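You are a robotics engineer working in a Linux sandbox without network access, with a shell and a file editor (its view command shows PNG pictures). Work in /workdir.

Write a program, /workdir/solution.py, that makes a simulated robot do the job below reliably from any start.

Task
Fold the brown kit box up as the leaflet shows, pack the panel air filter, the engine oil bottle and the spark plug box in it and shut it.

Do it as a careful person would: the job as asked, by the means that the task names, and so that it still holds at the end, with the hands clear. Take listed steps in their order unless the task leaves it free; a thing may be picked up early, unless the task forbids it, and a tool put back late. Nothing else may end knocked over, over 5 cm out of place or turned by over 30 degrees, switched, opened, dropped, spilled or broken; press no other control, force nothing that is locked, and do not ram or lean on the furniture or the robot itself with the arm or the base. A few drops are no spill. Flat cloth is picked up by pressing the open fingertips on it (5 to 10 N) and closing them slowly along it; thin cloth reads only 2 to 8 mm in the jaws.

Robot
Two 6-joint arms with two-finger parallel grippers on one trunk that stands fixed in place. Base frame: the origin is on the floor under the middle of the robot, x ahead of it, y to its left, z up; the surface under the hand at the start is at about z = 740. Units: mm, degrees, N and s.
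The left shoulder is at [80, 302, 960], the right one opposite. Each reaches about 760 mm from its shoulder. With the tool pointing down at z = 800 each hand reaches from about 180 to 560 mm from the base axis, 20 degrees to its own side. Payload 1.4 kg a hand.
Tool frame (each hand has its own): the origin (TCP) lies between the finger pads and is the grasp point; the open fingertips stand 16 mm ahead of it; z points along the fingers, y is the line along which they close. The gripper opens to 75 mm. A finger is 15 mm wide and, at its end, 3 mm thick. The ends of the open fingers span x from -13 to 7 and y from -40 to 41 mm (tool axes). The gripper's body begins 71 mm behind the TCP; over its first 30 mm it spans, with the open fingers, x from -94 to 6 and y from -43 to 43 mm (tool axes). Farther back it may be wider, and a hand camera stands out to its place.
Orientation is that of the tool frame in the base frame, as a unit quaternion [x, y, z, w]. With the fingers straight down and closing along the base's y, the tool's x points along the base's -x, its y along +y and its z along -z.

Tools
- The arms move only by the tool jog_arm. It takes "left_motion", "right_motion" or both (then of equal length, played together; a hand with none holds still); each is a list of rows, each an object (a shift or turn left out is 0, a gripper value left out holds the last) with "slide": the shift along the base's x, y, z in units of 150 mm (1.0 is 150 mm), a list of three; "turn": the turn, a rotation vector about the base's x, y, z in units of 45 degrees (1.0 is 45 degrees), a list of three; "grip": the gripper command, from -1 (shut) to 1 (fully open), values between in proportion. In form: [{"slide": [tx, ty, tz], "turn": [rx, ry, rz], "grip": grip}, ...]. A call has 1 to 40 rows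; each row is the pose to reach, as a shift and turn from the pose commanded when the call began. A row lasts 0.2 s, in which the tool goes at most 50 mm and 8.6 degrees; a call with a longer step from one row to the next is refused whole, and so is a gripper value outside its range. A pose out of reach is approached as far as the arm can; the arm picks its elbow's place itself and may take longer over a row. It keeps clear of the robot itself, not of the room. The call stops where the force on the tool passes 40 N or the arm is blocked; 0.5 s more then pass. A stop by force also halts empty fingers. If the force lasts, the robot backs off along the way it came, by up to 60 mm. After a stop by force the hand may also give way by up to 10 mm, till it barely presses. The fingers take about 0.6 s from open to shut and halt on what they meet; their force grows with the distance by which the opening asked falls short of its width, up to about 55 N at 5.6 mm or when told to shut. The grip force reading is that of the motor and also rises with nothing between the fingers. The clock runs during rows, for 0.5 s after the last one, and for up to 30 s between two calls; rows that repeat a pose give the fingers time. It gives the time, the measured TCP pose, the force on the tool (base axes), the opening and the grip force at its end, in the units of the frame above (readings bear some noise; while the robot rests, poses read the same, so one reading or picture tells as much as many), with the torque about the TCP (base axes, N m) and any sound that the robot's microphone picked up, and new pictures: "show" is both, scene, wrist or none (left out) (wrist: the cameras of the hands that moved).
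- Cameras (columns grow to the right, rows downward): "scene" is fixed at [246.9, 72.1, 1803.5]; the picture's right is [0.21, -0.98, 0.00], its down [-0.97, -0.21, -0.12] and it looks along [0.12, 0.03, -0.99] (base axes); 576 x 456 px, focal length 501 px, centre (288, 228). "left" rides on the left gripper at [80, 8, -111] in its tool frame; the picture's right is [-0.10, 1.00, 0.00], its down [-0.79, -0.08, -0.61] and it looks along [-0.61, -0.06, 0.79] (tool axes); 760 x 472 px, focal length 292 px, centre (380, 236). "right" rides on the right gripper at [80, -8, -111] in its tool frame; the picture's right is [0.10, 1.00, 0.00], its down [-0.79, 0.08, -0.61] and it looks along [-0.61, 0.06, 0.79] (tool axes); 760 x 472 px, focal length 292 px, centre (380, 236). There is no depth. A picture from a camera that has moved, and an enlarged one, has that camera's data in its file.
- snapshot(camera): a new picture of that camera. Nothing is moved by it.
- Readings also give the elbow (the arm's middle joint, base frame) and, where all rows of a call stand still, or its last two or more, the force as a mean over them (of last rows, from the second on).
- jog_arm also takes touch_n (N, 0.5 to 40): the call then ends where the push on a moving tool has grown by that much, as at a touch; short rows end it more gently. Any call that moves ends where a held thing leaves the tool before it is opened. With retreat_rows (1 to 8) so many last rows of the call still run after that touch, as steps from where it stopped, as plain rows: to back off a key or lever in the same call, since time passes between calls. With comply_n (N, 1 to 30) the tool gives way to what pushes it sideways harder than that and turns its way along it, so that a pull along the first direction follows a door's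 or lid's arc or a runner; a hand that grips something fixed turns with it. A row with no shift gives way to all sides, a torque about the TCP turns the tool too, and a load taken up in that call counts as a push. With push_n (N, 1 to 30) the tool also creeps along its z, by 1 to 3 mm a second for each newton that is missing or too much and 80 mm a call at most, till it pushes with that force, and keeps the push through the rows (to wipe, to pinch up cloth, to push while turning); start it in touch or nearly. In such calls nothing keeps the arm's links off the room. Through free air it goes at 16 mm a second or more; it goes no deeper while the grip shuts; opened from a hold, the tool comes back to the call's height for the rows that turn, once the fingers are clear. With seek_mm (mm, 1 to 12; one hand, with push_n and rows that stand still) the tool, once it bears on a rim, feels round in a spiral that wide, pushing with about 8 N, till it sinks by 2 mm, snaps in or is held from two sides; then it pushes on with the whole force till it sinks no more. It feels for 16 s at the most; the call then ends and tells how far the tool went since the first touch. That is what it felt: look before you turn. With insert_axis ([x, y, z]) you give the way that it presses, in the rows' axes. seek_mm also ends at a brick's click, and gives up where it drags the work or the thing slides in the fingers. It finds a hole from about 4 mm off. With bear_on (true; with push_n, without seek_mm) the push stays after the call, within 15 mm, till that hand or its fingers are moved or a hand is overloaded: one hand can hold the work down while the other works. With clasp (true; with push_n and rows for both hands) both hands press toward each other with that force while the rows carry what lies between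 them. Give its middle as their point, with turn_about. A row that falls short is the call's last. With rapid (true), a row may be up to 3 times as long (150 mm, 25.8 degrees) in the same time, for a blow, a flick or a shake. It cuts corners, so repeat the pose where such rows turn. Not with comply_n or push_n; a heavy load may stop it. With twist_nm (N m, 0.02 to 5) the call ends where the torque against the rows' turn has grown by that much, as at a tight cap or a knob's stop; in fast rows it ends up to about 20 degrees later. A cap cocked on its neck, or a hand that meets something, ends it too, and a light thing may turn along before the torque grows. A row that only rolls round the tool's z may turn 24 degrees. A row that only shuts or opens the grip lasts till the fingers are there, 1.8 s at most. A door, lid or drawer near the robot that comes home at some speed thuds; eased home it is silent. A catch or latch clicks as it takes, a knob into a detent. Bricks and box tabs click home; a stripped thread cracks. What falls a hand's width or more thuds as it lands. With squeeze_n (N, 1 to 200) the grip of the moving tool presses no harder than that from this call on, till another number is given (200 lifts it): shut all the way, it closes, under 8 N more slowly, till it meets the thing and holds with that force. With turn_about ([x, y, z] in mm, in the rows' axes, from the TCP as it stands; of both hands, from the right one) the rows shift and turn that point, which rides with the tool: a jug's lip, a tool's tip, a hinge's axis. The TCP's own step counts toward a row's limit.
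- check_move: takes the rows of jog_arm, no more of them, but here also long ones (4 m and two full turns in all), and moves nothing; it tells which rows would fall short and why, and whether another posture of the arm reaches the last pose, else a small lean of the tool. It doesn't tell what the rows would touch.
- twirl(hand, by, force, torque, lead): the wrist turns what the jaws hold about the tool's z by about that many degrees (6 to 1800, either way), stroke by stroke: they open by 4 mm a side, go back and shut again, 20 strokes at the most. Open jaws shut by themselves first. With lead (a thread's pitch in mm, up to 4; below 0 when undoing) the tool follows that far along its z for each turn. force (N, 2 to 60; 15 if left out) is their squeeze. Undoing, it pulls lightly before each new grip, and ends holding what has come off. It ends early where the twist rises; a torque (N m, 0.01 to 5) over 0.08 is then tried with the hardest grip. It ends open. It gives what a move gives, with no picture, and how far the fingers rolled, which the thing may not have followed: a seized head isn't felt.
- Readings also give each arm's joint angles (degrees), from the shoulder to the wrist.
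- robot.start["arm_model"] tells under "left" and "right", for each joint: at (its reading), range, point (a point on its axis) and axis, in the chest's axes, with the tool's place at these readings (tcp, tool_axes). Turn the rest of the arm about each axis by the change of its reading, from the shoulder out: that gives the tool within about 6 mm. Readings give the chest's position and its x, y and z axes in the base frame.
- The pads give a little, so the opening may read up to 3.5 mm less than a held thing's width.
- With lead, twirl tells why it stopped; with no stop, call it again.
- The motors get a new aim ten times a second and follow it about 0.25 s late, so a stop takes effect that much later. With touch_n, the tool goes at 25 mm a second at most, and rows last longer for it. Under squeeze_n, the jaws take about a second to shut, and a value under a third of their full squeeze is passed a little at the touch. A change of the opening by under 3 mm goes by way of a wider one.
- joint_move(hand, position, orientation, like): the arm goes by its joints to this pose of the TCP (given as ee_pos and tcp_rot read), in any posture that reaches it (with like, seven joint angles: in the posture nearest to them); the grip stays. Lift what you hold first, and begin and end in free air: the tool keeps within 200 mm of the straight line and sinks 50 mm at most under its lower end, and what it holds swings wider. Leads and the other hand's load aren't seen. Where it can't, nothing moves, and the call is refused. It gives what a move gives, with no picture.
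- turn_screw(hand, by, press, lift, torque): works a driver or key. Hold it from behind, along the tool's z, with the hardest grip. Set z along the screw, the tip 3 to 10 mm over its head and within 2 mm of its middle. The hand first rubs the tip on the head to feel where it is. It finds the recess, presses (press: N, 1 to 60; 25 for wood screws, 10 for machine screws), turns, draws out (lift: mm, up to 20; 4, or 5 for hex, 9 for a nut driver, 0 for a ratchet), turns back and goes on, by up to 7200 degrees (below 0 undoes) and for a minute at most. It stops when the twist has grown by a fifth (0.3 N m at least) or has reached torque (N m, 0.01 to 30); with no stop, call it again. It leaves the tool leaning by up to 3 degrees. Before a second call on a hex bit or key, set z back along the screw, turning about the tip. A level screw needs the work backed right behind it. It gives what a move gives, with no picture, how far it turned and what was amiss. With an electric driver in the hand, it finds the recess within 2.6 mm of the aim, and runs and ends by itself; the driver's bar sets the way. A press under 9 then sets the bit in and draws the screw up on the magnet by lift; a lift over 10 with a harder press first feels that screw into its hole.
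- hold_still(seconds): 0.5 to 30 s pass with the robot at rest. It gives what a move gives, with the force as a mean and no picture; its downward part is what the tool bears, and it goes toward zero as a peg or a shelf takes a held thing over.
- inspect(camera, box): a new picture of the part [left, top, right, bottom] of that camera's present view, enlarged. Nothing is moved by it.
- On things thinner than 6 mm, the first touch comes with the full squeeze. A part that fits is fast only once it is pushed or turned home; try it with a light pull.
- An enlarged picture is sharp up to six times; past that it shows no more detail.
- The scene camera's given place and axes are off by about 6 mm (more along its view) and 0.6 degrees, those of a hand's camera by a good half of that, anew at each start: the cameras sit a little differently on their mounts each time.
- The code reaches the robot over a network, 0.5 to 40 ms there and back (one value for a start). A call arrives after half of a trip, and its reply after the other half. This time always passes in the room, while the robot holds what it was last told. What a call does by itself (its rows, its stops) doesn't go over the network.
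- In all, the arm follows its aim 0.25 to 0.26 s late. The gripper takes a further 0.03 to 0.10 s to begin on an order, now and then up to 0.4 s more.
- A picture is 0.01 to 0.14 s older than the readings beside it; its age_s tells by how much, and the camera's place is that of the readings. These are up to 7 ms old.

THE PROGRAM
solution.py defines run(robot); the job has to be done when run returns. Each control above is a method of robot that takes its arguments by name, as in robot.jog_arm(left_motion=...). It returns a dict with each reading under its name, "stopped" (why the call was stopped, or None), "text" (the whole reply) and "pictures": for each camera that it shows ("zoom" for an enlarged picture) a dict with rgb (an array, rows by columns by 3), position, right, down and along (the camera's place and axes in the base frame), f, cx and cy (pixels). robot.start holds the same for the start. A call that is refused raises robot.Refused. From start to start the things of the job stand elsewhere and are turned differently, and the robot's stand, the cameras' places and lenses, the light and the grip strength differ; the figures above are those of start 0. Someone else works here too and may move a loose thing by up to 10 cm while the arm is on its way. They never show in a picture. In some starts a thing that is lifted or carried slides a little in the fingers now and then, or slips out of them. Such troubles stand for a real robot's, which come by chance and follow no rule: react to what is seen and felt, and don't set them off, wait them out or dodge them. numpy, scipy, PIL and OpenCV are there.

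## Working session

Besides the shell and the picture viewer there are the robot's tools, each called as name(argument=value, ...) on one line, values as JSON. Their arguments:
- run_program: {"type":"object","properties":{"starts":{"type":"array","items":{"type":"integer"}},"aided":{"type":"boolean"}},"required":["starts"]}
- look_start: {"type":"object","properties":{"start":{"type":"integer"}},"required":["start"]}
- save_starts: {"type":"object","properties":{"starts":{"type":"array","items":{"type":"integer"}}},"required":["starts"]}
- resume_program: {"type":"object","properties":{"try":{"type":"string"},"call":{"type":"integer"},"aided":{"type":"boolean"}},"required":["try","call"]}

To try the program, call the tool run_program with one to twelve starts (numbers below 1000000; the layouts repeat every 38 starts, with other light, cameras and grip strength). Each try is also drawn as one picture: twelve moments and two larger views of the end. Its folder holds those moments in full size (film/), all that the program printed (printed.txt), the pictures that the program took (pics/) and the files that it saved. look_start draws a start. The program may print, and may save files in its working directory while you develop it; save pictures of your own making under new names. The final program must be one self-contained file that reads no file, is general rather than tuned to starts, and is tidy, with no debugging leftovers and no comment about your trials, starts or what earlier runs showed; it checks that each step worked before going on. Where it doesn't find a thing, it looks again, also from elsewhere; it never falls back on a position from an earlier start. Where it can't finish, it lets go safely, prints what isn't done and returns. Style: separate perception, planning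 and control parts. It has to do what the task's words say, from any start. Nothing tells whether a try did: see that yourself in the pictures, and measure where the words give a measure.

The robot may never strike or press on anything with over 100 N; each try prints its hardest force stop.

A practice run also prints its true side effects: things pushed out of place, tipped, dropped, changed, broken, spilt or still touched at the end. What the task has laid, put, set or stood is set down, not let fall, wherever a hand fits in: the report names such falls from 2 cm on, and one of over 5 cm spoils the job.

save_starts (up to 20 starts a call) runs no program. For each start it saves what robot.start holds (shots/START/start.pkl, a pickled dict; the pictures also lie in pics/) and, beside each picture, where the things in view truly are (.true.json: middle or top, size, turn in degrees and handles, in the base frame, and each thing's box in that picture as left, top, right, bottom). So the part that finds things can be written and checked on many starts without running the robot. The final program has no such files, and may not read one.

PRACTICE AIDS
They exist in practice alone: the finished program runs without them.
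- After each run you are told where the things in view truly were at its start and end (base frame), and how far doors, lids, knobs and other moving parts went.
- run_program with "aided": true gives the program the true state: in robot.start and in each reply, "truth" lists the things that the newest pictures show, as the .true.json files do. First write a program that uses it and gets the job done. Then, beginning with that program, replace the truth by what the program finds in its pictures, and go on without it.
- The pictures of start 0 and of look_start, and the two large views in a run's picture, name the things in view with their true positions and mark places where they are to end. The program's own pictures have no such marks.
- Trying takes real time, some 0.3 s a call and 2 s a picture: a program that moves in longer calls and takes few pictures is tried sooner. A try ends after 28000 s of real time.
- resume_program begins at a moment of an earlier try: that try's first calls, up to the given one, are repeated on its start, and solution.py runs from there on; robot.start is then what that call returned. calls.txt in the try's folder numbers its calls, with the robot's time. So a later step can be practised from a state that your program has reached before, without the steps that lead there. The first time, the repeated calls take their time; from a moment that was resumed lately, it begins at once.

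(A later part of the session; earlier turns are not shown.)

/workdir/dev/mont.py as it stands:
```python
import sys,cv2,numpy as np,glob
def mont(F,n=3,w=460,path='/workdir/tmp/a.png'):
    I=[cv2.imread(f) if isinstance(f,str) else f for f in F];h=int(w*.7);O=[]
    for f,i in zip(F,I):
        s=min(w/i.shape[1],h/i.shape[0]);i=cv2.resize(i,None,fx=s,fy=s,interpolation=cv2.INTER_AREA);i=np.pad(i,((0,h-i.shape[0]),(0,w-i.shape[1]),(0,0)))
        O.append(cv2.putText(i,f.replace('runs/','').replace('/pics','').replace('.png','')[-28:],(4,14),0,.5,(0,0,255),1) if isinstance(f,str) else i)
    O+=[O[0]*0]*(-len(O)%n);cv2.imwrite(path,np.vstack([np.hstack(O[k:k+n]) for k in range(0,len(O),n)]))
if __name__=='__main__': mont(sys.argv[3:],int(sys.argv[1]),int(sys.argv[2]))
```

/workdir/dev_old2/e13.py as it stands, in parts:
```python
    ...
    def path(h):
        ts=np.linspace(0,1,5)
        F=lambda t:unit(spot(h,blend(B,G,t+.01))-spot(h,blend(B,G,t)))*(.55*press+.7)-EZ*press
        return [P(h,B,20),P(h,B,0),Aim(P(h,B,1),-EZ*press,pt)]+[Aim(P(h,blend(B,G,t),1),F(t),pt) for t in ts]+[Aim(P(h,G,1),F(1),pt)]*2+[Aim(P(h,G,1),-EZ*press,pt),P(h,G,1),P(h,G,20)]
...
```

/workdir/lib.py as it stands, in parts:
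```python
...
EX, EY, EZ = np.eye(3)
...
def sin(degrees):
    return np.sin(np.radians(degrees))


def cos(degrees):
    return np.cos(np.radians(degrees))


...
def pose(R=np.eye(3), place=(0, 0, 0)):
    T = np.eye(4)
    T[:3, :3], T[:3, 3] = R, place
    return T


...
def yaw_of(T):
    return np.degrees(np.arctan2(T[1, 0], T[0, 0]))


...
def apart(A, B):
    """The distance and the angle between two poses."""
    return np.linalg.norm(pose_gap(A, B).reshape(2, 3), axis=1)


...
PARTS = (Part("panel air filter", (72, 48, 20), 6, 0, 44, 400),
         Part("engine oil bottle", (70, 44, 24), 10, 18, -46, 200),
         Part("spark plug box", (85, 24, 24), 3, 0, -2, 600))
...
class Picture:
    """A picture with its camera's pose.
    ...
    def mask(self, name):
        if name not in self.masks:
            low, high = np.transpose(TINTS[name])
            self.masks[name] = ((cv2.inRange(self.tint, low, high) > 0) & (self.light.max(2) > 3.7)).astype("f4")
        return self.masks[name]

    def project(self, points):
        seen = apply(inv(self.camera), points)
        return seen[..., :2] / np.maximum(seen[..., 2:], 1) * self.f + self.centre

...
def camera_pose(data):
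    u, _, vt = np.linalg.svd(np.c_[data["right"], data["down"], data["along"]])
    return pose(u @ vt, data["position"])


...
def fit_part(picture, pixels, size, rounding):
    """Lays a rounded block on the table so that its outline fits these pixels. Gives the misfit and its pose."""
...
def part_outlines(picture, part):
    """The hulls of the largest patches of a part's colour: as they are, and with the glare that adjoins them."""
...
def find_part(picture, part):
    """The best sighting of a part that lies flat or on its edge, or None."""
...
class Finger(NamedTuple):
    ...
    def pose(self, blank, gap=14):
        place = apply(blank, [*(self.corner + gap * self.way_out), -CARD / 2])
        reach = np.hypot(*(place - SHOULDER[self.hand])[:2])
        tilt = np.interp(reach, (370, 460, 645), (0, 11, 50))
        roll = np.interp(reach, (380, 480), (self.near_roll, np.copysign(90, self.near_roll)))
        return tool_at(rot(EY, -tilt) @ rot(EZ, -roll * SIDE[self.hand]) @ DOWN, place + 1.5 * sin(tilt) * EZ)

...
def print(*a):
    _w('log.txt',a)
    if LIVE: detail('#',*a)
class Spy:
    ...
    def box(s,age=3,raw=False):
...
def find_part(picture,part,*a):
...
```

```bash
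cd /workdir; grep -n "^def \|^class " src/h_skills.py src/d_see.py src/e_fit.py src/f_plan.py src/i_job.py; sed -n '/^def sight_part/,/^def put_part/p' src/h_skills.py | head -150
```

```text
src/h_skills.py:5:def sight_part(world, part, hand, above):
src/h_skills.py:14:def take_part(world, part, hand, frame, hold):
src/h_skills.py:32:def carry_part(world, part, hand, path, pile=0):
src/h_skills.py:59:def carrying_height(world):
src/h_skills.py:63:def pull_part(world, part):
src/h_skills.py:75:def park_part(world, part):
src/h_skills.py:85:def pack_part(world, part):
src/h_skills.py:107:def slide_blank(world):
src/h_skills.py:129:def arc(u, crease, radius, angle, behind=0.0):
src/h_skills.py:134:def arc_force(angle, turning, inward=0.0):
src/h_skills.py:138:class Pin:
src/h_skills.py:160:def pry(world, hand, pin, length, stages, lift, opening, curl=0.0):
src/h_skills.py:186:def pry_front_wall(world):
src/h_skills.py:194:def pry_lid(world):
src/h_skills.py:202:class Pusher:
src/h_skills.py:234:def fold_back_wall(world):
src/h_skills.py:261:def over_the_lid(world):
src/h_skills.py:267:def fold_front_wall(world):
src/h_skills.py:283:def carry_box(world, goal):
src/h_skills.py:321:def ear_aim(side, end, angle, push=0):
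src/h_skills.py:330:def fold_ears(world, hand):
src/h_skills.py:355:def wall_aim(side, angle, push=0):
src/h_skills.py:365:class Clamp:
src/h_skills.py:384:def clamp_back_ear(world, hand):
src/h_skills.py:403:def clamp_side_wall(world, hand):
src/h_skills.py:411:def right_front_wall(world, hand):
src/h_skills.py:425:def seat_tabs(world, hand):
src/h_skills.py:445:def rim_aim(side, v, z, force=0, lean=0):
src/h_skills.py:449:def press_rim(world, hand):
src/h_skills.py:457:def get_under_side_wall(world, hand, clamp):
src/h_skills.py:469:def straddle_side_wall(world, hand):
src/h_skills.py:476:def crease_rim(world, hand, clamp):
src/h_skills.py:491:def refold_side_wall(world, hand, clamp):
src/h_skills.py:508:def roll_side_wall(world, hand, clamp):
src/h_skills.py:519:def fold_side_wall(world, hand):
src/h_skills.py:558:def flap_aim(box, hand, flap, gape, angle, back=0, opening=None):
src/h_skills.py:567:def wing_aims(box, stages, hands=HANDS):
src/h_skills.py:571:def crease_tuck(world, wing):
src/h_skills.py:584:def on_tuck(side, gape, height=0, push=0):
src/h_skills.py:591:def lower_lid(world):
src/h_skills.py:625:def ramp_aim(side, gape, tuck, push=0, back=0):
src/h_skills.py:635:def on_lid(side, gape, height=0, push=0):
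src/h_skills.py:640:def tuck_in(world):
src/d_see.py:19:def table_colour(pixels, least):
src/d_see.py:32:class Picture:
src/d_see.py:75:def sample(image, pixels):
src/d_see.py:79:def camera_pose(data):
src/d_see.py:84:def edge_samples(polygon, step):
src/d_see.py:94:def search_blank(picture, yaws):
src/d_see.py:107:def match_outline(picture, blank, reach):
src/d_see.py:127:def fit_blank(picture, blank, reaches):
src/d_see.py:140:def fit_camera(picture, blank, reaches, spread=(100, 100, 100, 20, 20, 20)):
src/d_see.py:156:def fit_part(picture, pixels, size, rounding):
src/d_see.py:174:class Sighting(NamedTuple):
src/d_see.py:185:def part_outlines(picture, part):
src/d_see.py:195:def find_part(picture, part):
src/d_see.py:210:def lies_in_box(picture, part, box):
src/d_see.py:216:def footprint(points, margin=0.0):
src/d_see.py:223:def distance_from(cells):
src/d_see.py:227:def on_grid(values, points):
src/d_see.py:231:def view_change(before, after):
src/d_see.py:237:def map_table(pictures, things):
src/e_fit.py:10:def raster_of_panels():
src/e_fit.py:18:def panel_at(points, raster=raster_of_panels()):
src/e_fit.py:23:def sample_panel_edges():
src/e_fit.py:34:def unpack(state):
src/e_fit.py:38:def loose_creases(state):
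src/e_fit.py:45:def stacked_poses(state):
src/e_fit.py:49:def place_on_panels(poses, owners, points):
src/e_fit.py:53:class BoxView:
src/e_fit.py:103:def cover(views, state):
src/e_fit.py:108:def edge_strengths(views, state):
src/e_fit.py:113:def likeness(views, state):
src/e_fit.py:117:def shift_to_cover(views, state):
src/e_fit.py:130:def fit_edges(views, state, reaches):
src/e_fit.py:150:def scan_crease(views, state, name):
src/e_fit.py:158:def fit_box(pictures, table, box, folds, expected):
src/f_plan.py:5:class Aim:
src/f_plan.py:23:class Side:
src/f_plan.py:56:def viewing_pose(model, target, tilt, turn=0, roll=0, distance=300):
src/f_plan.py:69:class Bench(NamedTuple):
src/f_plan.py:75:def plan_bench(table):
src/f_plan.py:95:def slide_stations(blank, goal):
src/f_plan.py:100:class Finger(NamedTuple):
src/f_plan.py:124:def plan_slide(world, pairs, clearance):
src/f_plan.py:156:def hold_on_part(pitch, offset=0):
src/f_plan.py:161:def can_hold_at(model, T, margin):
src/f_plan.py:165:def plan_grasps(models, lying, pitches):
src/f_plan.py:175:def beside_box(box, hand):
src/f_plan.py:180:def plan_packing(world, box, sighting):
src/f_plan.py:192:def packing_place(world):
src/f_plan.py:200:def busy_cells(blank, bench):
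src/f_plan.py:209:def other_parts(world, part, margin=0):
src/f_plan.py:213:def taken_cells(world, part):
src/f_plan.py:217:def plan_opening(world, part):
src/f_plan.py:224:def plan_parking(models, sighting, taken):
src/f_plan.py:238:def plan_pull(models, sighting):
src/f_plan.py:255:def slot_pose(box, part, size):
src/i_job.py:5:class Step(NamedTuple):
src/i_job.py:14:def wall_step(world):
src/i_job.py:34:def next_step(world):
src/i_job.py:63:def prepare(world):
src/i_job.py:72:def attempt(world, name, action, *arguments):
src/i_job.py:84:def review(world, step):
src/i_job.py:90:def work(world):
src/i_job.py:102:def left_undone(world):
src/i_job.py:108:def run(robot):
def sight_part(world, part, hand, above):
    """Finds a part with the camera of the hand above it; if need be, from nearer the robot or from the side."""
    for shift in ((0, 0, 0), (-60, 0, 0), (-20, -70 * SIDE[hand], 30)):
        world.arms.move({hand: pose(place=shift) @ above})
        if seen := find_part(world.snapshot(hand), part):
            return seen
    raise Mishap(f"the {part.name} isn't under the hand")


def take_part(world, part, hand, frame, hold):
    """Looks at a part once more from just above it and grips it. Gives the frame that it was taken in."""
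    arms, above = world.arms, raised(frame @ hold, HOVER)
    arms.swing(hand, above)
    arms.grip(hand, 75)
    world.parts[part] = seen = sight_part(world, part, hand, above)
    found = min((seen.pose, seen.pose @ planar(0, 0, 180)), key=lambda T: apart(T, frame)[1])
    if apart(found, frame).max() > 25 or not arms.model[hand].reaches(found @ hold, 1):
        raise Mishap(f"the {part.name} has moved")
    _, width, height = seen.size
    arms.move({hand: [Aim(raised(found @ hold, height + 8), opening=plan_opening(world, part)), found @ hold]})
    bumped = np.linalg.norm(arms.force(hand)) > 18
    arms.pinch(hand, f"the {part.name}", PART_SQUEEZE, (width - 6, width + 6))
    if bumped:
        raise Mishap(f"the hand pushed something on its way down to the {part.name}")
    return found


def carry_part(world, part, hand, path, pile=0):
    """Takes the held part along a path and sets it down at the end, if need be on a pile of up to the given height.

    If the way is blocked, it is set down again at the start.
    """
    arms, width, passed = world.arms, world.arms.opening(hand), [world.arms.goal[hand].T]
    try:
        for T in path[:-1]:
            arms.move({hand: T}, carrying=True)
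            passed.append(T)
        for aim in (12, 0):
            arms.move({hand: raised(path[-1], aim)}, speed=70, carrying=True)
            height = arms.where(hand)[2, 3] - path[-1][2, 3]
            if height > aim + 5:
                break
        if height > pile + 7:
            raise Mishap(f"something lies under the {part.name}")
    except Mishap:
        if arms.opening(hand) > width - 4:
            arms.move({hand: passed[::-1]}, speed=100, carrying=True)
        raise
    if height > 7:
        arms.move({hand: raised(path[-1], height)}, carrying=True)
    arms.grip(hand, width + max(4, width / 6))
    arms.move({hand: raised(path[-1], 80)})


def carrying_height(world):
    return 12 + max(seen.size[2] for seen in world.parts.values())


def pull_part(world, part):
    plan = plan_pull(world.arms.model, world.parts[part])
    if plan is None:
        raise Mishap(f"the {part.name} is out of reach")
    (hand, start, end), arms = plan, world.arms
    arms.swing(hand, drawn_back(raised(start, 25), 45))
    arms.move({hand: Aim(raised(start, 15), opening=0)})
    level = arms.feel_table({hand: start})[hand] + 3
    arms.move({hand: [raised(start, level), raised(end, level)]}, speed=70)
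    arms.move({hand: [raised(blend(end, start, 0.2), height) for height in (10, 60)]})


def park_part(world, part):
    """Lays a part down beside the place of work, turned so that it can be packed from there."""
    plan = plan_parking(world.arms.model, world.parts[part], taken_cells(world, part))
    if plan is None:
        return pull_part(world, part)
    hand, frame, hold, spot = plan
    frame, height = take_part(world, part, hand, frame, hold), carrying_height(world)
    return carry_part(world, part, hand, [raised(frame @ hold, height), raised(spot @ hold, height), spot @ hold])


def pack_part(world, part):
    seen = world.parts[part]
    grasp, _ = plan_packing(world, world.box, seen)
    if grasp is None:
        park_part(world, part)
        return
    hand, frame, hold = grasp
    frame, height = take_part(world, part, hand, frame, hold), carrying_height(world)
    slot, beside = slot_pose(world.box, part, seen.size), beside_box(world.box, hand)
    way = [raised(frame, height), beside, raised(slot @ planar(-6, 0, 0), 70), raised(slot, 45), slot]
    try:
        carry_part(world, part, hand, [T @ hold for T in way], pile=WALL - 10 - seen.size[2])
    finally:  # a part that slips out near the box may fall into it too
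        if apart(world.arms.where(hand), world.box)[0] < 200:
            world.brought.add(part)
    world.arms.move({hand: raised(beside @ planar(-30, -100 * SIDE[hand], 0) @ hold, 38)})


# ======================================================================================================
# Control: moving the blank and raising its front and back walls
# ======================================================================================================

def slide_blank(world):
    """Slides the flat blank between two fingertips that stand on the table."""
    arms, pairs = world.arms, NOOK_PAIRS if max(world.folds.values()) < 7 else NOOK_PAIRS[:1]
    plan = next(filter(None, (plan_slide(world, pairs, clearance) for clearance in (45, 22, 0))), None)
    if plan is None:
        raise Mishap("the blank is out of the hands' reach")
    choice, fingers, way = plan
    world.slides[choice] += 1
    first, last = ({finger.hand: finger.pose(station) for finger in fingers} for station in (way[0], way[-1]))
    along = [first] + [{finger.hand: finger.pose(station, -4) for finger in fingers} for station in way]
    for hand in HANDS:
        arms.swing(hand, raised(first[hand], 60))
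    arms.move({hand: Aim(raised(first[hand], 10), opening=0) for hand in HANDS}, settle=3)
    levels = arms.feel_table(first)
    for poses in along:
        arms.move({hand: raised(poses[hand], levels[hand] - 0.2) for hand in HANDS}, speed=60)
        for hand in HANDS:  # a fingertip that drags on the table digs in, unless it is eased off
            levels[hand] += np.clip((arms.force(hand)[2] - 5) / 3, 0, 2)
    world.box = way[-1]
    arms.move({hand: [raised(blend(along[-1][hand], last[hand], 0.5), 3), raised(last[hand], 50)] for hand in HANDS})


def arc(u, crease, radius, angle, behind=0.0):
    """A place behind a flap that turns up about a crease along u."""
    return np.array([u, crease + radius * cos(angle) + behind * sin(angle), radius * sin(angle) - behind * cos(angle)])


def arc_force(angle, turning, inward=0.0):
    return np.array([0, -turning * sin(angle) - inward * cos(angle), turning * cos(angle) - inward * sin(angle)])


class Pin:
    """A shut hand that pins the box to the table with its fingertips."""

    def __init__(self, world, hand, place, stance, point=(6, 2, 16), press=20):
        self.arms, self.hand, self.side = world.arms, hand, Side(world.box, hand)
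        self.place, self.stance, self.point, self.press = np.add(place, CARD / 2 * EZ), stance, point, press

    def above(self, height, outward=0):
        return self.side.aim(self.place + [0, outward, height], self.stance, self.point, opening=0)

    def against(self, force=(0, 0, 0)):
        """Presses down and takes up most of the force that the other hand exerts."""
        return self.side.aim(self.place, self.stance, self.point, (-0.7 * force[0], 0.7 * force[1], -self.press), 0)

    def take(self):
        self.arms.move({self.hand: self.above(12)}, settle=2)
        self.arms.move({self.hand: [self.above(-1.5), self.against()]}, speed=80)
```

```bash
cd /workdir; cat tmp/mont.py; cat tmp/masks.py; python3 tmp/mont.py 142_start60080 595_zoom 596_zoom 597_zoom 598_zoom 599_zoom 604_right
```

```text
import sys
from PIL import Image, ImageDraw
d=sys.argv[1]; names=sys.argv[2:]
W,H=420,280; cols=3
im=Image.new('RGB',(W*cols,H*((len(names)+cols-1)//cols)))
for k,n in enumerate(names):
    p=Image.open(f'runs/{d}/pics/{n}.png').convert('RGB'); p.thumbnail((W,H)); im.paste(p,(k%cols*W,k//cols*H)); ImageDraw.Draw(im).text((k%cols*W+3,k//cols*H+3),n,fill='red')
im.save('tmp/mont.png')
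import sys,json; sys.path.insert(0,'/workdir')
from lib import *
from builtins import print
d=sys.argv[1]; tiles=[]
for n in sys.argv[2:]:
    rgb=cv2.imread(f'runs/{d}/pics/{n}.png')[...,::-1]
    p=Picture(dict(rgb=rgb,f=1,cx=0,cy=0),np.eye(4))
    m=np.dstack([p.mask('card'),p.mask('table'),p.mask('shaded card')])*255
    tiles.append(np.vstack([cv2.resize(x.astype('u1'),(400,250),interpolation=cv2.INTER_AREA) for x in (rgb,m)]))
cv2.imwrite('tmp/mont.png',np.hstack(tiles)[...,::-1])
```

View /workdir/tmp/mont.png

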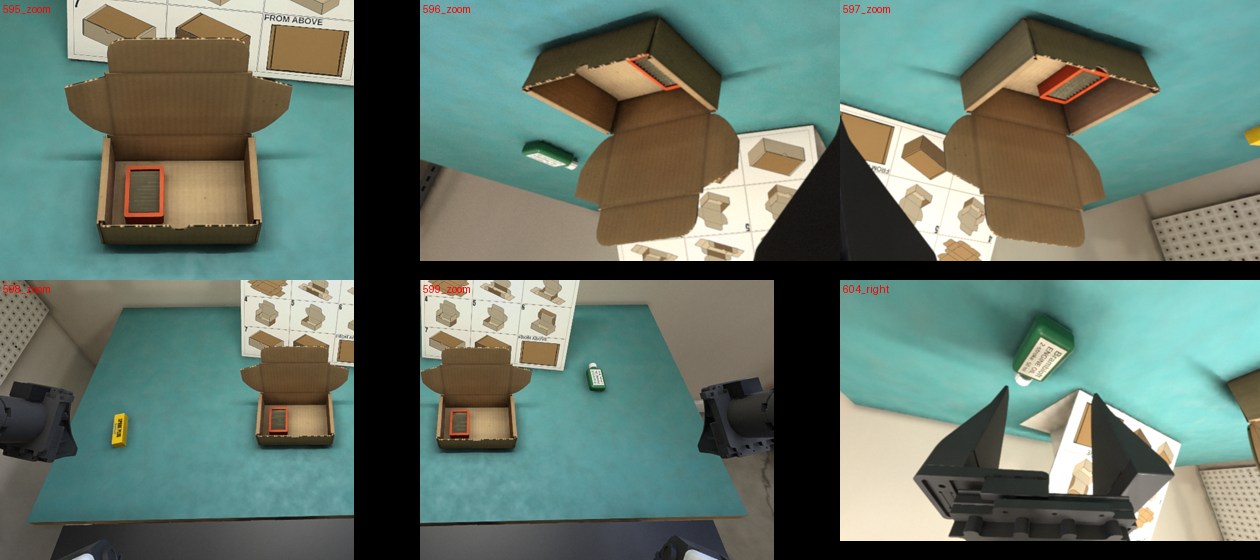

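```bash
cd /workdir; sed -n 1,75p src/d_see.py; sed -n 156,215p src/d_see.py; sed -n 156,260p src/f_plan.py; cat src/i_job.py
```

```text
# ======================================================================================================
# Perception: pictures, the flat blank, the parts and the table
# ======================================================================================================

# Ranges of log(red / green), of log(blue / green) and of their sum, counted from the table's own colour.
TINTS = {"table": ((-0.25, 0.25), (-0.16, 0.2), (-9, 9)),
         "card": ((0.42, 0.95), (-0.7, -0.13), (0.08, 9)),
         "shaded card": ((0.3, 1.1), (-1.4, -0.4), (-0.3, 0.08)),
         "white": ((0.25, 0.65), (-0.12, 0.2), (-9, 9)),
         "panel air filter": ((1.0, 9), (-1.2, 0), (0.4, 9)),
         "engine oil bottle": ((-9, 0.05), (-1.2, -0.19), (-9, 9)),
         "spark plug box": ((0.3, 1.1), (-9, -0.4), (-9, 0))}
TEAL = np.float32([(-0.43, -0.03), (-0.15, -0.2)])  # the table's own colour under a neutral cast and under a warm one
CELL = 4.0
GRID = np.dstack(np.meshgrid(np.arange(-150, 1100, CELL), np.arange(-800, 800, CELL)))
MOUTH = at_height(np.dstack(np.meshgrid(np.arange(-82.0, 83), np.arange(-56.0, 57))), WALL)  # the box's open top


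def table_colour(pixels, least):
    """The middle of the cluster of teal among these colours, if it has at least so many members."""
    for colour in TEAL:
        for _ in range(3):
            near = pixels[(abs(pixels - colour) < 0.25).all(1)]
            if len(near) < least:
                break
            colour = np.median(near, axis=0)
        else:
            return colour
    return TEAL[0]


class Picture:
    """A picture with its camera's pose.

    Taking colours relative to the table removes the camera's colour cast. Where the picture is burnt out, what is
    left of a colour is deepened again.
    """

    def __init__(self, data, camera):
        self.camera, self.f, self.centre = camera, data["f"], np.array([data["cx"], data["cy"]]) - 0.5
        self.light = np.log(cv2.GaussianBlur(data["rgb"].astype("f4"), (0, 0), 0.7) + 4)
        chroma = self.light[..., ::2] - self.light[..., 1:2]
        burnt = self.light > np.log(252)
        well_lit = (self.light[..., 1] > 4.2) & ~burnt.any(2)
        burnt_warm = burnt[..., 0] & (chroma[..., 1] < -0.1)
        burnt_cool = burnt[..., 1] & (chroma[..., 0] < -0.1) & (chroma[..., 1] > -0.15)
        chroma -= table_colour(chroma[well_lit][::7], 0.02 * well_lit.size / 7)
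        chroma[burnt_warm] = chroma[burnt_warm].clip((0.6, -9), (9, -0.25))
        chroma[burnt_cool] = 0
        self.tint = np.dstack([chroma, chroma.sum(2)])
        self.masks = {}

    def mask(self, name):
        if name not in self.masks:
            low, high = np.transpose(TINTS[name])
            self.masks[name] = ((cv2.inRange(self.tint, low, high) > 0) & (self.light.max(2) > 3.7)).astype("f4")
        return self.masks[name]

    def project(self, points):
        seen = apply(inv(self.camera), points)
        return seen[..., :2] / np.maximum(seen[..., 2:], 1) * self.f + self.centre

    def on_plane(self, pixels, z):
        rays = at_height((pixels - self.centre) / self.f, 1) @ self.camera[:3, :3].T
        return self.camera[:3, 3] + rays * (z - self.camera[2, 3]) / np.minimum(rays[..., 2:], -1e-3)

    def scale(self, points):
        """Pixels per mm at these points."""
        return self.f / np.maximum(apply(inv(self.camera), points)[..., 2], 30)

    def from_above(self, name):
        return sample(self.mask(name), self.project(at_height(GRID, TABLE + CARD)))


def sample(image, pixels):
def fit_part(picture, pixels, size, rounding):
    """Lays a rounded block on the table so that its outline fits these pixels. Gives the misfit and its pose."""
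    directions = np.array([(cos(a), sin(a)) for a in range(0, 360, 15)]).T
    corners = list(itertools.product((-1, 1), repeat=3)) * (np.divide(size, 2) - rounding) + size[2] / 2 * EZ
    extent = (pixels @ directions).max(0) + 0.5
    centre, sides, yaw = cv2.minAreaRect(picture.on_plane(pixels, TABLE + size[2] / 2)[:, :2].astype("f4"))
    scale = picture.scale([*centre, TABLE])

    def misfit(x):
        placed = apply(planar(*x, TABLE), corners)
        outline = picture.project(placed) @ directions + rounding * picture.scale(placed)[:, None]
        return (outline.max(0) - extent) / scale

    fits = [least_squares(misfit, [*centre, yaw + turn], method="lm") for turn in (0, 90)]
    best = min(fits, key=lambda fit: fit.cost)
    return np.sqrt(np.mean(best.fun**2)), planar(*best.x, TABLE)


class Sighting(NamedTuple):
    """A part as it lies: the pose of the middle of its underside, x along its length, and its size."""
    misfit: float
    pose: np.ndarray
    size: np.ndarray

    def corners(self, margin=0.0):
        square = np.array([(-1, -1), (1, -1), (1, 1), (-1, 1)])
        return apply(self.pose, at_height(square * (self.size[:2] / 2 + margin)))


def part_outlines(picture, part):
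    """The hulls of the largest patches of a part's colour: as they are, and with the glare that adjoins them."""
    colour = cv2.morphologyEx(picture.mask(part.name), cv2.MORPH_OPEN, np.ones((2, 2), "u1")) * picture.mask(part.name)
    glare = (picture.light.max(2) > 5.1) & (picture.mask("table") == 0)
    for mask, doubt in ((colour > 0, 0), ((colour > 0) | glare, 0.7)):
        _, labels = cv2.connectedComponents(cv2.dilate(mask.astype("u1"), np.ones((7, 7), "u1")))
        for label, _ in collections.Counter(labels[colour > 0].tolist()).most_common(4):
            yield cv2.convexHull(cv2.findNonZero(np.uint8(mask & (labels == label)))).reshape(-1, 2), doubt


def find_part(picture, part):
    """The best sighting of a part that lies flat or on its edge, or None."""
    length, width, height = part.size
    found = []
    for pixels, doubt in part_outlines(picture, part):
        for size, rarity in (((length, width, height), 0), ((length, height, width), 1.5)):
            misfit, T = fit_part(picture, pixels, size, part.rounding)
            ends = [[(s * (length / 2 + x), 0, 0.7 * size[2]) for x in range(6, 18)] for s in (1, -1)]
            white = sample(picture.mask("white"), picture.project(apply(T, ends))).mean(1)
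            T = T @ planar(np.sign(white[0] - white[1]) * part.cap / 2, 0, 0)
            if misfit < 4.5 and np.hypot(*T[:2, 3]) < 950:
                found.append(Sighting(misfit + doubt + rarity, T, np.add(size, [part.cap, 0, 0])))
    return min(found, key=lambda sighting: sighting.misfit, default=None)


def lies_in_box(picture, part, box):
    """Whether a part's colour is seen through the open top of the box."""
    colour = picture.mask(part.name) * (1 - picture.mask("shaded card"))
    return sample(colour, picture.project(apply(box, MOUTH))).sum() > part.patch


def hold_on_part(pitch, offset=0):
    """The tool's pose in a part's frame: fingers across its width, their tips just above its underside."""
    return tool_at(rot(EY, -pitch) @ DOWN, [offset, 0, 4.5 + 6 * abs(sin(pitch))])


def can_hold_at(model, T, margin):
    return model.reaches(T, margin) and model.reaches(raised(T, HOVER), margin)


def plan_grasps(models, lying, pitches):
    """Yields each hand that can pick a part up, the part's frame that it takes it in, and its hold on it."""
    hands = HANDS if lying[1, 3] > 0 else HANDS[::-1]
    frames = sorted((lying, lying @ planar(0, 0, 180)), key=lambda T: -T[0, 0])
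    for pitch, hand, frame in itertools.product(pitches, hands, frames):
        hold = hold_on_part(pitch, 15 * (pitch < 0))
        if can_hold_at(models[hand], frame @ hold, 5):
            yield hand, frame, hold


def beside_box(box, hand):
    """The pose of a part, above the walls and well clear of the lid's wing, from which it is taken over the box."""
    return box @ planar(-270 * SIDE[hand], -8, 90, 72)


def plan_packing(world, box, sighting):
    """The grasp, at best by the hand on the part's side, that stays clear of the open box, and the room it leaves."""
    edges = np.vstack([corners + t * (np.roll(corners, 1, 0) - corners)
                       for corners in panel_corners(box, world.folds) for t in (0, 0.25, 0.5, 0.75)])
    plans = []
    for hand, frame, hold in plan_grasps(world.arms.model, sighting.pose, (PACKING_PITCH, 35)):
        way = [blend(raised(frame, 20), beside_box(box, hand), t) @ hold for t in np.linspace(0, 1, 9)]
        room = min(25, *(room_around(T, edges) for T in way))
        plans.append((room + 20 * (SIDE[hand] * frame[1, 3] > 0), (hand, frame, hold), room))
    return max(plans, key=lambda plan: plan[0], default=(0, None, np.inf))[1:]


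def packing_place(world):
    """Where the folded box is to stand: at its bench, or aside if there it would be in the way to the next part."""
    place, seen = world.bench.facing, next(iter(world.parts.values()), None)
    if seen and plan_packing(world, place, seen)[1] < 6:
        return pose(place=-np.copysign(100, seen.pose[1, 3]) * EY) @ place
    return place


def busy_cells(blank, bench):
    """The part of the table that the blank and the hands sweep while the box is folded."""
    x = bench.crosswise[0, 3], bench.facing[0, 3]
    areas = [footprint([(u, v) for u in (x[0] - 140, max(x) + 70) for v in (-470, 400)]),
             footprint([(u, 0) for u in x], 240)]
    areas += [footprint(apply(station, at_height(OUTLINE)), 30) for station in slide_stations(blank, bench.crosswise)]
    return np.any(areas, axis=0)


def other_parts(world, part, margin=0):
    return [footprint(seen.corners(), margin) for known, seen in world.parts.items() if known != part]


def taken_cells(world, part):
    return np.any([~world.table, busy_cells(world.box, world.bench), *other_parts(world, part, 22)], axis=0)


def plan_opening(world, part):
    """How wide the fingers go down beside a part: less so where another one lies close to it."""
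    seen = world.parts[part]
    gaps = [distance_from(cells)[footprint(seen.corners())].min() for cells in other_parts(world, part)]
    return min(seen.size[1] + max(14, min([30] + gaps)), 75)


def plan_parking(models, sighting, taken):
    """A grasp and a place off the taken cells to lay a part down, from where it can be packed later."""
    room, best, plan = distance_from(taken), -np.inf, None
    for hand, frame, hold in plan_grasps(models, sighting.pose, (PACKING_PITCH, 35, 12, 45, 0, -12)):
        for reach, heading in itertools.product(range(380, 575, 15), range(-20, 60, 4)):
            place = SHOULDER[hand] + reach * rot(EZ, SIDE[hand] * heading)[:, 0]
            spot = planar(place[0], place[1], SIDE[hand] * heading / 2, TABLE)
            score = min(on_grid(room, apply(spot, [(-22, 0, 0), (22, 0, 0)])).min(), 50) - 0.02 * apart(frame, spot)[0]
            by_wall = abs(place[1]) > SIDE_LIMIT and not on_grid(room, place + 90 * SIDE[hand] * EY).all()
            if score > best + 1 and not by_wall and can_hold_at(models[hand], spot @ hold, 8):
                best, plan = score, (hand, frame, hold, spot)
    return plan


def plan_pull(models, sighting):
    """The hand that draws a part nearer from behind, and the ends of its fingertips' way on the table, or None."""
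    centre = sighting.pose[:3, 3]
    hand = HANDS[int(centre[1] < 0)]
    away = (centre - SHOULDER[hand]) * [1, 1, 0]
    heading = rot(EZ, np.degrees(np.arctan2(away[1], away[0])))
    behind = np.min((sighting.size[:2] / 2 + 4) / (abs(sighting.pose[:2, :2].T @ heading[:2, 0]) + 1e-6))
    stroke = np.clip(np.linalg.norm(away) - 470, 40, 170)
    for pitch in range(25, 61, 5):
        R = heading @ rot(EY, -pitch) @ rot(EZ, -SIDE[hand] * np.interp(pitch, (40, 60), (0, 55))) @ DOWN
        start = behind + 10 + 14 * sin(pitch) / cos(pitch)
        ends = [tool_at(R, centre + heading @ [along, 0, 6 * sin(pitch)]) for along in (start, start - stroke)]
        if all(models[hand].reaches(raised(T, height), 3) for T in ends for height in (0, 35)):
            return hand, *ends
    return None


def slot_pose(box, part, size):
    """Where a part is set down in the box. Those at the walls are tipped inward, so the fingers clear the rim."""
    tip = 10 * np.sign(part.slot) * (abs(part.slot) > 20)
    return box @ planar(-part.slot, 2, 90, CARD / 2) @ hinge([0, -np.sign(tip) * size[1] / 2, 0], EX, tip)


# ======================================================================================================
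# The job
# ======================================================================================================

class Step(NamedTuple):
    """A piece of work: what it does, the skill that does it, and the folds that it should leave."""
    name: str
    skill: object
    arguments: tuple = ()
    folds: dict = {}
    tries: int = 4


def wall_step(world):
    folds = world.folds
    for part in sorted(world.parts, key=lambda part: world.parts[part].pose[0, 3]):
        if (footprint(world.parts[part].corners()) & busy_cells(world.box, world.bench)).any():
            return Step(f"move the {part.name} aside", park_part, (part,), tries=9)
    leeway = np.add((22, 6), np.multiply((3, 1.5), max(0, sum(world.slides.values()) - 3)))
    lid_is_low = folds["back"] < 25
    if lid_is_low and (apart(world.box, world.bench.crosswise) > leeway).any():
        return Step("slide the blank between the hands", slide_blank, tries=9)
    if apart(world.box, world.bench.crosswise)[1] > 40:
        raise Mishap("the box has been turned away with its walls only half up")
    if lid_is_low and folds["front"] < 9:
        return Step("pry the front wall off the table", pry_front_wall, folds={"front": 13}, tries=6)
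    if folds["back"] + folds["lid"] < 10:
        return Step("pry the lid off the table", pry_lid, folds={"lid": 18, "back": 2}, tries=6)
    if folds["back"] < WALL_UP["back"]:
        return Step("fold the back wall up", fold_back_wall, folds={"back": 76, "lid": 0})
    return Step("fold the front wall up", fold_front_wall, folds={"front": 84})


def next_step(world):
    """The first step of the leaflet that isn't seen to be done."""
    folds = world.folds
    turned = apart(world.box, world.bench.crosswise)[1] > 30
    if any(folds[wall] < (WALL_LEANING if turned else least) for wall, least in WALL_UP.items()):
        return wall_step(world)
    folded = len(world.locked) == len(HANDS)
    packed = folded and not world.parts
    if packed and gape_of(folds) < SHUT_GAPE:
        return None
    if packed and gape_of(folds) < LOWERED_GAPE:
        return Step("tuck the flap in and shut the lid", tuck_in, folds={"lid": 95, "tuck": 84})
    place = packing_place(world) if folded else world.bench.facing
    if (apart(world.box, place) > (18, 6)).any():
        return Step("set the box in its place, facing the robot", carry_box, (place,), tries=9)
    for hand in HANDS:
        ears = {hand + " front ear": 102, hand + " back ear": 101}
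        if min(folds[ear] for ear in ears) < EAR_IN and not side_stands(folds, hand):
            return Step(f"fold the {hand} ears in", fold_ears, (hand,), {**ears, "front": 75, "back": 69})
    for hand in HANDS:
        if not side_stands(folds, hand) or hand not in world.locked:
            squared = {**square_side(hand), "front": 85, "back": 86}
            return Step(f"roll the {hand} side wall over", fold_side_wall, (hand,), squared, tries=7)
    for part in world.parts:
        return Step(f"pack the {part.name}", pack_part, (part,), tries=9)
    return Step("fold the wings in and lower the lid", lower_lid,
                folds={"lid": 59, "tuck": 39, "left wing": 87, "right wing": 87})


def prepare(world):
    if not any(world.calibrate() for _ in range(4)):
        raise Mishap("the cameras don't show the blank well enough")
    world.survey(PARTS)
    things = [apply(world.box, at_height(OUTLINE))] + [seen.corners() for seen in world.parts.values()]
    world.table = map_table([world.snapshot(name) for name in CAMERAS], things)
    world.bench = plan_bench(world.table)


def attempt(world, name, action, *arguments):
    """Tells whether an action went through. After a mishap the hands let go and withdraw."""
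    try:
        action(world, *arguments)
        world.arms.rest()
    except (Mishap, ValueError, cv2.error) as mishap:  # the latter two come of a picture that can't be fitted
        print(f"Trying to {name}: {mishap}")
        world.arms.withdraw()
        return False
    return True


def review(world, step):
    world.look(step.folds)
    if step.skill in (park_part, pack_part):
        world.survey(list(world.parts))


def work(world):
    """Takes one step after the other, and looks after each what has come of it."""
    tries = collections.Counter()
    while step := next_step(world):
        tries[step.name] += 1
        if tries[step.name] > step.tries:
            raise Mishap(f"could not {step.name}")
        attempt(world, step.name, step.skill, *step.arguments)
        if not any(attempt(world, "look at the work", review, step) for _ in range(2)):
            raise Mishap(f"lost sight of the work after trying to {step.name}")


def left_undone(world):
    folding = ["folding the box"] if len(world.locked) < len(HANDS) else []
    packing = [f"packing the {part.name}" for part in PARTS if part in world.parts or part not in world.brought]
    return ", ".join(folding + packing + ["shutting the lid"])


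def run(robot):
    world = World(robot)
    try:
        prepare(world)
        work(world)
        print("The box is folded, packed and shut.")
    except Exception as trouble:  # whatever the cause, the hands have to let go
        print(f"Stopped: {trouble}. Not done: {left_undone(world)}.")
        world.arms.withdraw()
```

```bash
cd /workdir; cp solution.py tmp/solution_142.py; ./mk 'USE_TRUTH=False' >/dev/null; cp tmp/solution_142.py solution.py; cat runs/142_start60080/pics/599_zoom.json | head -c 600; echo; cat > tmp/d80.py <<'E'
import sys,json; sys.path.insert(0,'/workdir')
from lib import *
from builtins import print
d='runs/142_start60080/pics/'
def load(n):
    j=json.load(open(d+n+'.json')); j['rgb']=cv2.imread(d+n+'.png')[...,::-1]
    return j
part=PARTS[1]; print(part)
for n in ('599_zoom','585_zoom','604_right'):
    j=load(n)
    try: cam=camera_pose(j)
    except Exception as e: print(j.keys()); raise
    p=Picture(j,cam)
    s=find_part(p,part); print(n,s.misfit,s.pose[:3,3],yaw_of(s.pose),s.size)
    L,W,H=part.size
    for pixels,doubt in part_outlines(p,part):
        for size in ((L,W,H),(L,H,W)):
            m,T=fit_part(p,pixels,size,part.rounding)
            if m<8: print('   ',doubt,size,round(m,2),T[:2,3].round(1),round(yaw_of(T),1))
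    if n=='599_zoom':
        c=p.project(s.pose[:3,3]).astype(int); r=60
        a=j['rgb'][c[1]-r:c[1]+r,c[0]-r:c[0]+r]
        m=np.dstack([p.mask(part.name),p.mask('white'),p.mask('table')])[c[1]-r:c[1]+r,c[0]-r:c[0]+r]*255
        cv2.imwrite('tmp/mont.png',cv2.resize(np.hstack([a,m.astype('u1')]),None,fx=4,fy=4,interpolation=cv2.INTER_NEAREST)[...,::-1])
E
python3 tmp/d80.py
```

```text
{"position": [29.2, -1.3, 1490.5], "right": [-0.0174, -0.9998, 0.0], "down": [-0.8214, 0.0143, -0.5702], "along": [0.5701, -0.0099, -0.8215], "f": 524.6, "cx": 102.3, "cy": 169.7, "age_s": 0.026}
Part(name='engine oil bottle', size=(70, 44, 24), rounding=10, cap=18, slot=-46, patch=200)
599_zoom 5.623037491123567 [ 539.5 -320.5  740. ] 24.94357038366883 [88 24 44]
    0 (70, 44, 24) 4.85 [ 547.1 -325.3] 9.1
    0 (70, 24, 44) 4.12 [ 539.5 -320.5] 24.9
    0.7 (70, 44, 24) 5.08 [ 557.8 -329.4] 2.0
    0.7 (70, 24, 44) 5.11 [ 550.3 -324.8] -169.1
585_zoom 5.70181829732756 [ 539.5 -320.4  740. ] 24.298252692023002 [88 24 44]
    0 (70, 44, 24) 4.92 [ 547.2 -325.2] 8.8
    0 (70, 24, 44) 4.2 [ 539.5 -320.4] 24.3
    0.7 (70, 44, 24) 5.04 [ 558.  -329.4] 1.7
    0.7 (70, 24, 44) 5.03 [ 550.4 -324.8] 10.6
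604_right 3.6980746018225448 [ 568.2 -342.1  740. ] 170.92195902343477 [88 44 24]
    0 (70, 44, 24) 3.7 [ 559.3 -340.7] 170.9
    0 (70, 24, 44) 5.4 [ 549.8 -345.6] 157.3
    0.7 (70, 44, 24) 5.01 [ 563.4 -339.3] 175.9
    0.7 (70, 24, 44) 3.94 [ 554.5 -343.7] 168.1
```

View /workdir/tmp/mont.png

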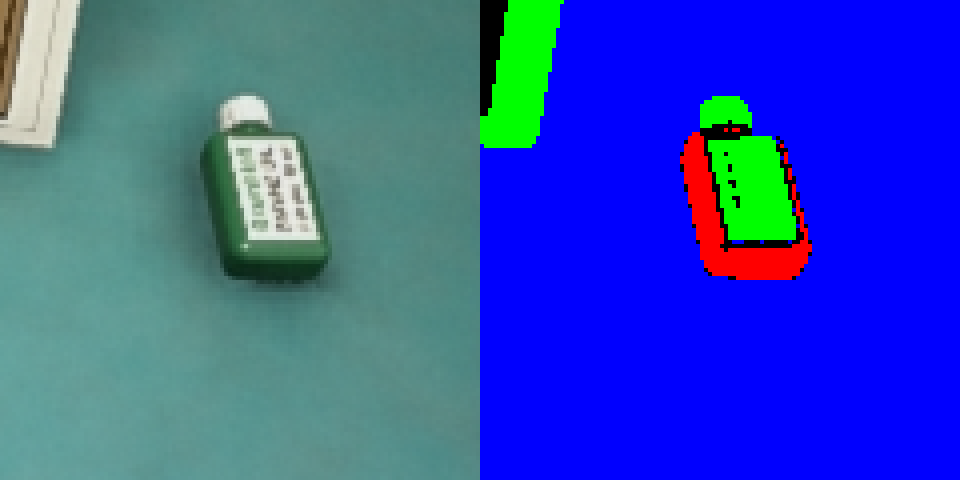

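```bash
cd /workdir; cp lib.py tmp/lib_old.py; ./ed <<'E'
sub('''def fit_part(picture, pixels, size, rounding):
    """Lays a rounded block on the table so that its outline fits these pixels. Gives the misfit and its pose."""
    directions = np.array([(cos(a), sin(a)) for a in range(0, 360, 15)]).T
    corners = list(itertools.product((-1, 1), repeat=3)) * (np.divide(size, 2) - rounding) + size[2] / 2 * EZ
''','''def fit_part(picture, pixels, size, rounding, cap):
    """Lays a rounded block with a cap on the table so that its outline fits these pixels. Gives misfit and pose."""
    directions = np.array([(cos(a), sin(a)) for a in range(0, 360, 15)]).T
    corners = list(itertools.product((-1, 1), repeat=3)) * (np.divide(size, 2) - rounding)
    corners = np.vstack([corners, (size[0] / 2 + cap - rounding) * EX]) + size[2] / 2 * EZ
''')
sub('''method="lm") for turn in (0, 90)]
    best = min(fits''','''method="lm") for turn in range(0, 360 if cap else 180, 90)]
    best = min(fits''')
sub('''    """The hulls of the largest patches of a part's colour: as they are, and with the glare that adjoins them."""''',
'''    """The hulls of the largest patches of a part's colour: as they are, and with the white that adjoins them."""''')
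sub('''    found = []
    for pixels, doubt in part_outlines(picture, part):
        for size, rarity in (((length, width, height), 0), ((length, height, width), 1.5)):
            misfit, T = fit_part(picture, pixels, size, part.rounding)
''','''    found, ways_to_lie = [], (((length, width, height), 0), ((length, height, width), 1.5))
    for pixels, doubt in part_outlines(picture, part):
        for (size, rarity), cap in itertools.product(ways_to_lie, {0, part.cap if doubt else 0}):
            misfit, T = fit_part(picture, pixels, size, part.rounding, cap)
''')
sub('''        """Notes where a part lies outside the box. Tells whether the pictures show that."""
''','''        """Notes where a part lies outside the box. Tells whether the pictures show that.

        A poor sighting near the place last noted only confirms that place.
        """
''')
sub('''        if part in self.parts and any(apart(seen.pose, self.parts[part].pose)[0] < 15 for seen in sightings):
            sightings.append(self.parts[part]._replace(misfit=3))
''','''        noted = self.parts.get(part)
        if noted and any(apart(seen.pose, noted.pose)[0] < 15 + 5 * seen.misfit for seen in sightings):
            sightings.append(noted._replace(misfit=3))
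''')
E
./mk 'USE_TRUTH=False' >/dev/null; cp tmp/solution_142.py solution.py; grep -l "find_part" tmp/*.py *.py | head -20; ls shots | wc -l; ls shots | tr '\n' ' '; ls shots/0/pics; python3 -c "
import json;print(json.dumps(json.load(open('shots/0/pics/000_scene.true.json')))[:1500])"; cat runs/142_start60080/printed.txt | head -3; ls runs/142_start60080
```

```text
tmp/d80.py
tmp/lib_old.py
tmp/p2.py
tmp/percep.py
tmp/solution_142.py
lib.py
solution.py
200
0 1 10 11 12 12687 13 14 15 16 17 18 19 2 20 21 22 23 24 25 26 27 28 29 3 30 30001 30002 30003 30004 30005 30006 30007 30008 30009 30010 30011 30012 30013 30014 30015 30016 30017 30018 30019 30020 30021 30022 30023 30024 30025 30026 30027 30028 30029 30030 30031 30032 30033 30034 30035 30036 30037 30038 30039 30040 30041 30042 30043 30044 30045 30046 30047 30048 30049 30050 30051 30052 30053 30054 30055 30056 30057 30058 30059 30060 30061 30062 30063 30064 30065 30066 30067 30068 30069 30070 30071 30072 30073 30074 30075 30076 30077 30078 30079 30080 30081 30082 30083 30084 30085 30086 30087 30088 30089 30090 30091 30092 30093 30094 30095 30096 30097 30098 30099 30100 30101 30102 30103 30104 30105 30106 30107 30108 30109 30110 30111 30112 30113 30114 30115 30116 30117 30118 30119 30120 30121 30122 30123 30124 30125 30126 30127 30128 30129 30130 30131 30132 30133 30134 30135 30136 30137 30138 30139 31 32 33 34 35 36 37 38 39 4 5 6 7 7000 7001 7002 7003 7004 7005 7006 7007 7008 7009 7010 7011 7012 7013 7014 7015 7016 7017 7018 7019 8 9 000_left.json
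000_left.png
000_left.true.json
000_right.json
000_right.png
000_right.true.json
000_scene.json
000_scene.png
000_scene.true.json
{"time_s": 0.0, "things": [{"name": "brown kit box", "centre": [296.0, 149.0, 741.0], "size": [186.0, 118.0, 3.0], "yaw": -89.0, "tilt": 0, "foot_top_z": [740.0, 743.0], "box": [206, 221, 303, 294]}, {"name": "panel air filter", "centre": [563.0, 373.0, 750.0], "size": [72.0, 48.0, 20.0], "yaw": 110.0, "tilt": 0, "foot_top_z": [740.0, 760.0], "box": [161, 100, 198, 128]}, {"name": "brown kit box inside", "top": [300.0, 149.0, 743.0], "size": [142.0, 91.0], "yaw": -89.0}, {"name": "engine oil bottle", "centre": [460.0, -225.0, 752.0], "size": [88.0, 44.0, 24.0], "yaw": -126.0, "tilt": 0, "foot_top_z": [740.0, 764.0], "box": [424, 195, 463, 235]}, {"name": "spark plug box", "centre": [435.0, 350.0, 752.0], "size": [85.0, 24.0, 24.0], "yaw": 119.0, "tilt": 0, "foot_top_z": [740.0, 764.0], "box": [164, 161, 198, 177]}, {"name": "brown kit box left inner wall", "centre": [294.0, 336.0, 741.0], "handles": [[294.0, 356.0, 741.0]], "moves": "turns", "axis": [1.0, 0.01, 0.0], "pivot": [295.0, 307.0, 741.0], "now": 0.0, "shut_open": [90.0, 0.0], "box": [150, 213, 187, 268]}, {"name": "brown kit box left wall top", "centre": [295.0, 304.0, 741.0], "moves": "turns", "axis": [1.0, 0.01, 0.0], "pivot": [295.0, 300.0, 741.0], "now": 0.0, "shut_open": [90.0, 0.0], "box": [176, 216, 190, 269]}, {"name": "brown kit box right wall top", "centre": [298.0, -6.0, 741.0], "moves": "turns", "axis": [-1.0, -0.01, 0.0], "pivot": [298.0, -2.0, 741.0], "now": 0.0, "shut_open": [90.0, 0.0], "box": [321, 
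Trying to pack the engine oil bottle: the engine oil bottle has moved
Trying to pack the engine oil bottle: the engine oil bottle has moved
Trying to pack the engine oil bottle: the engine oil bottle has moved
calls.txt
film
film.png
pics
printed.txt
solution.py
```

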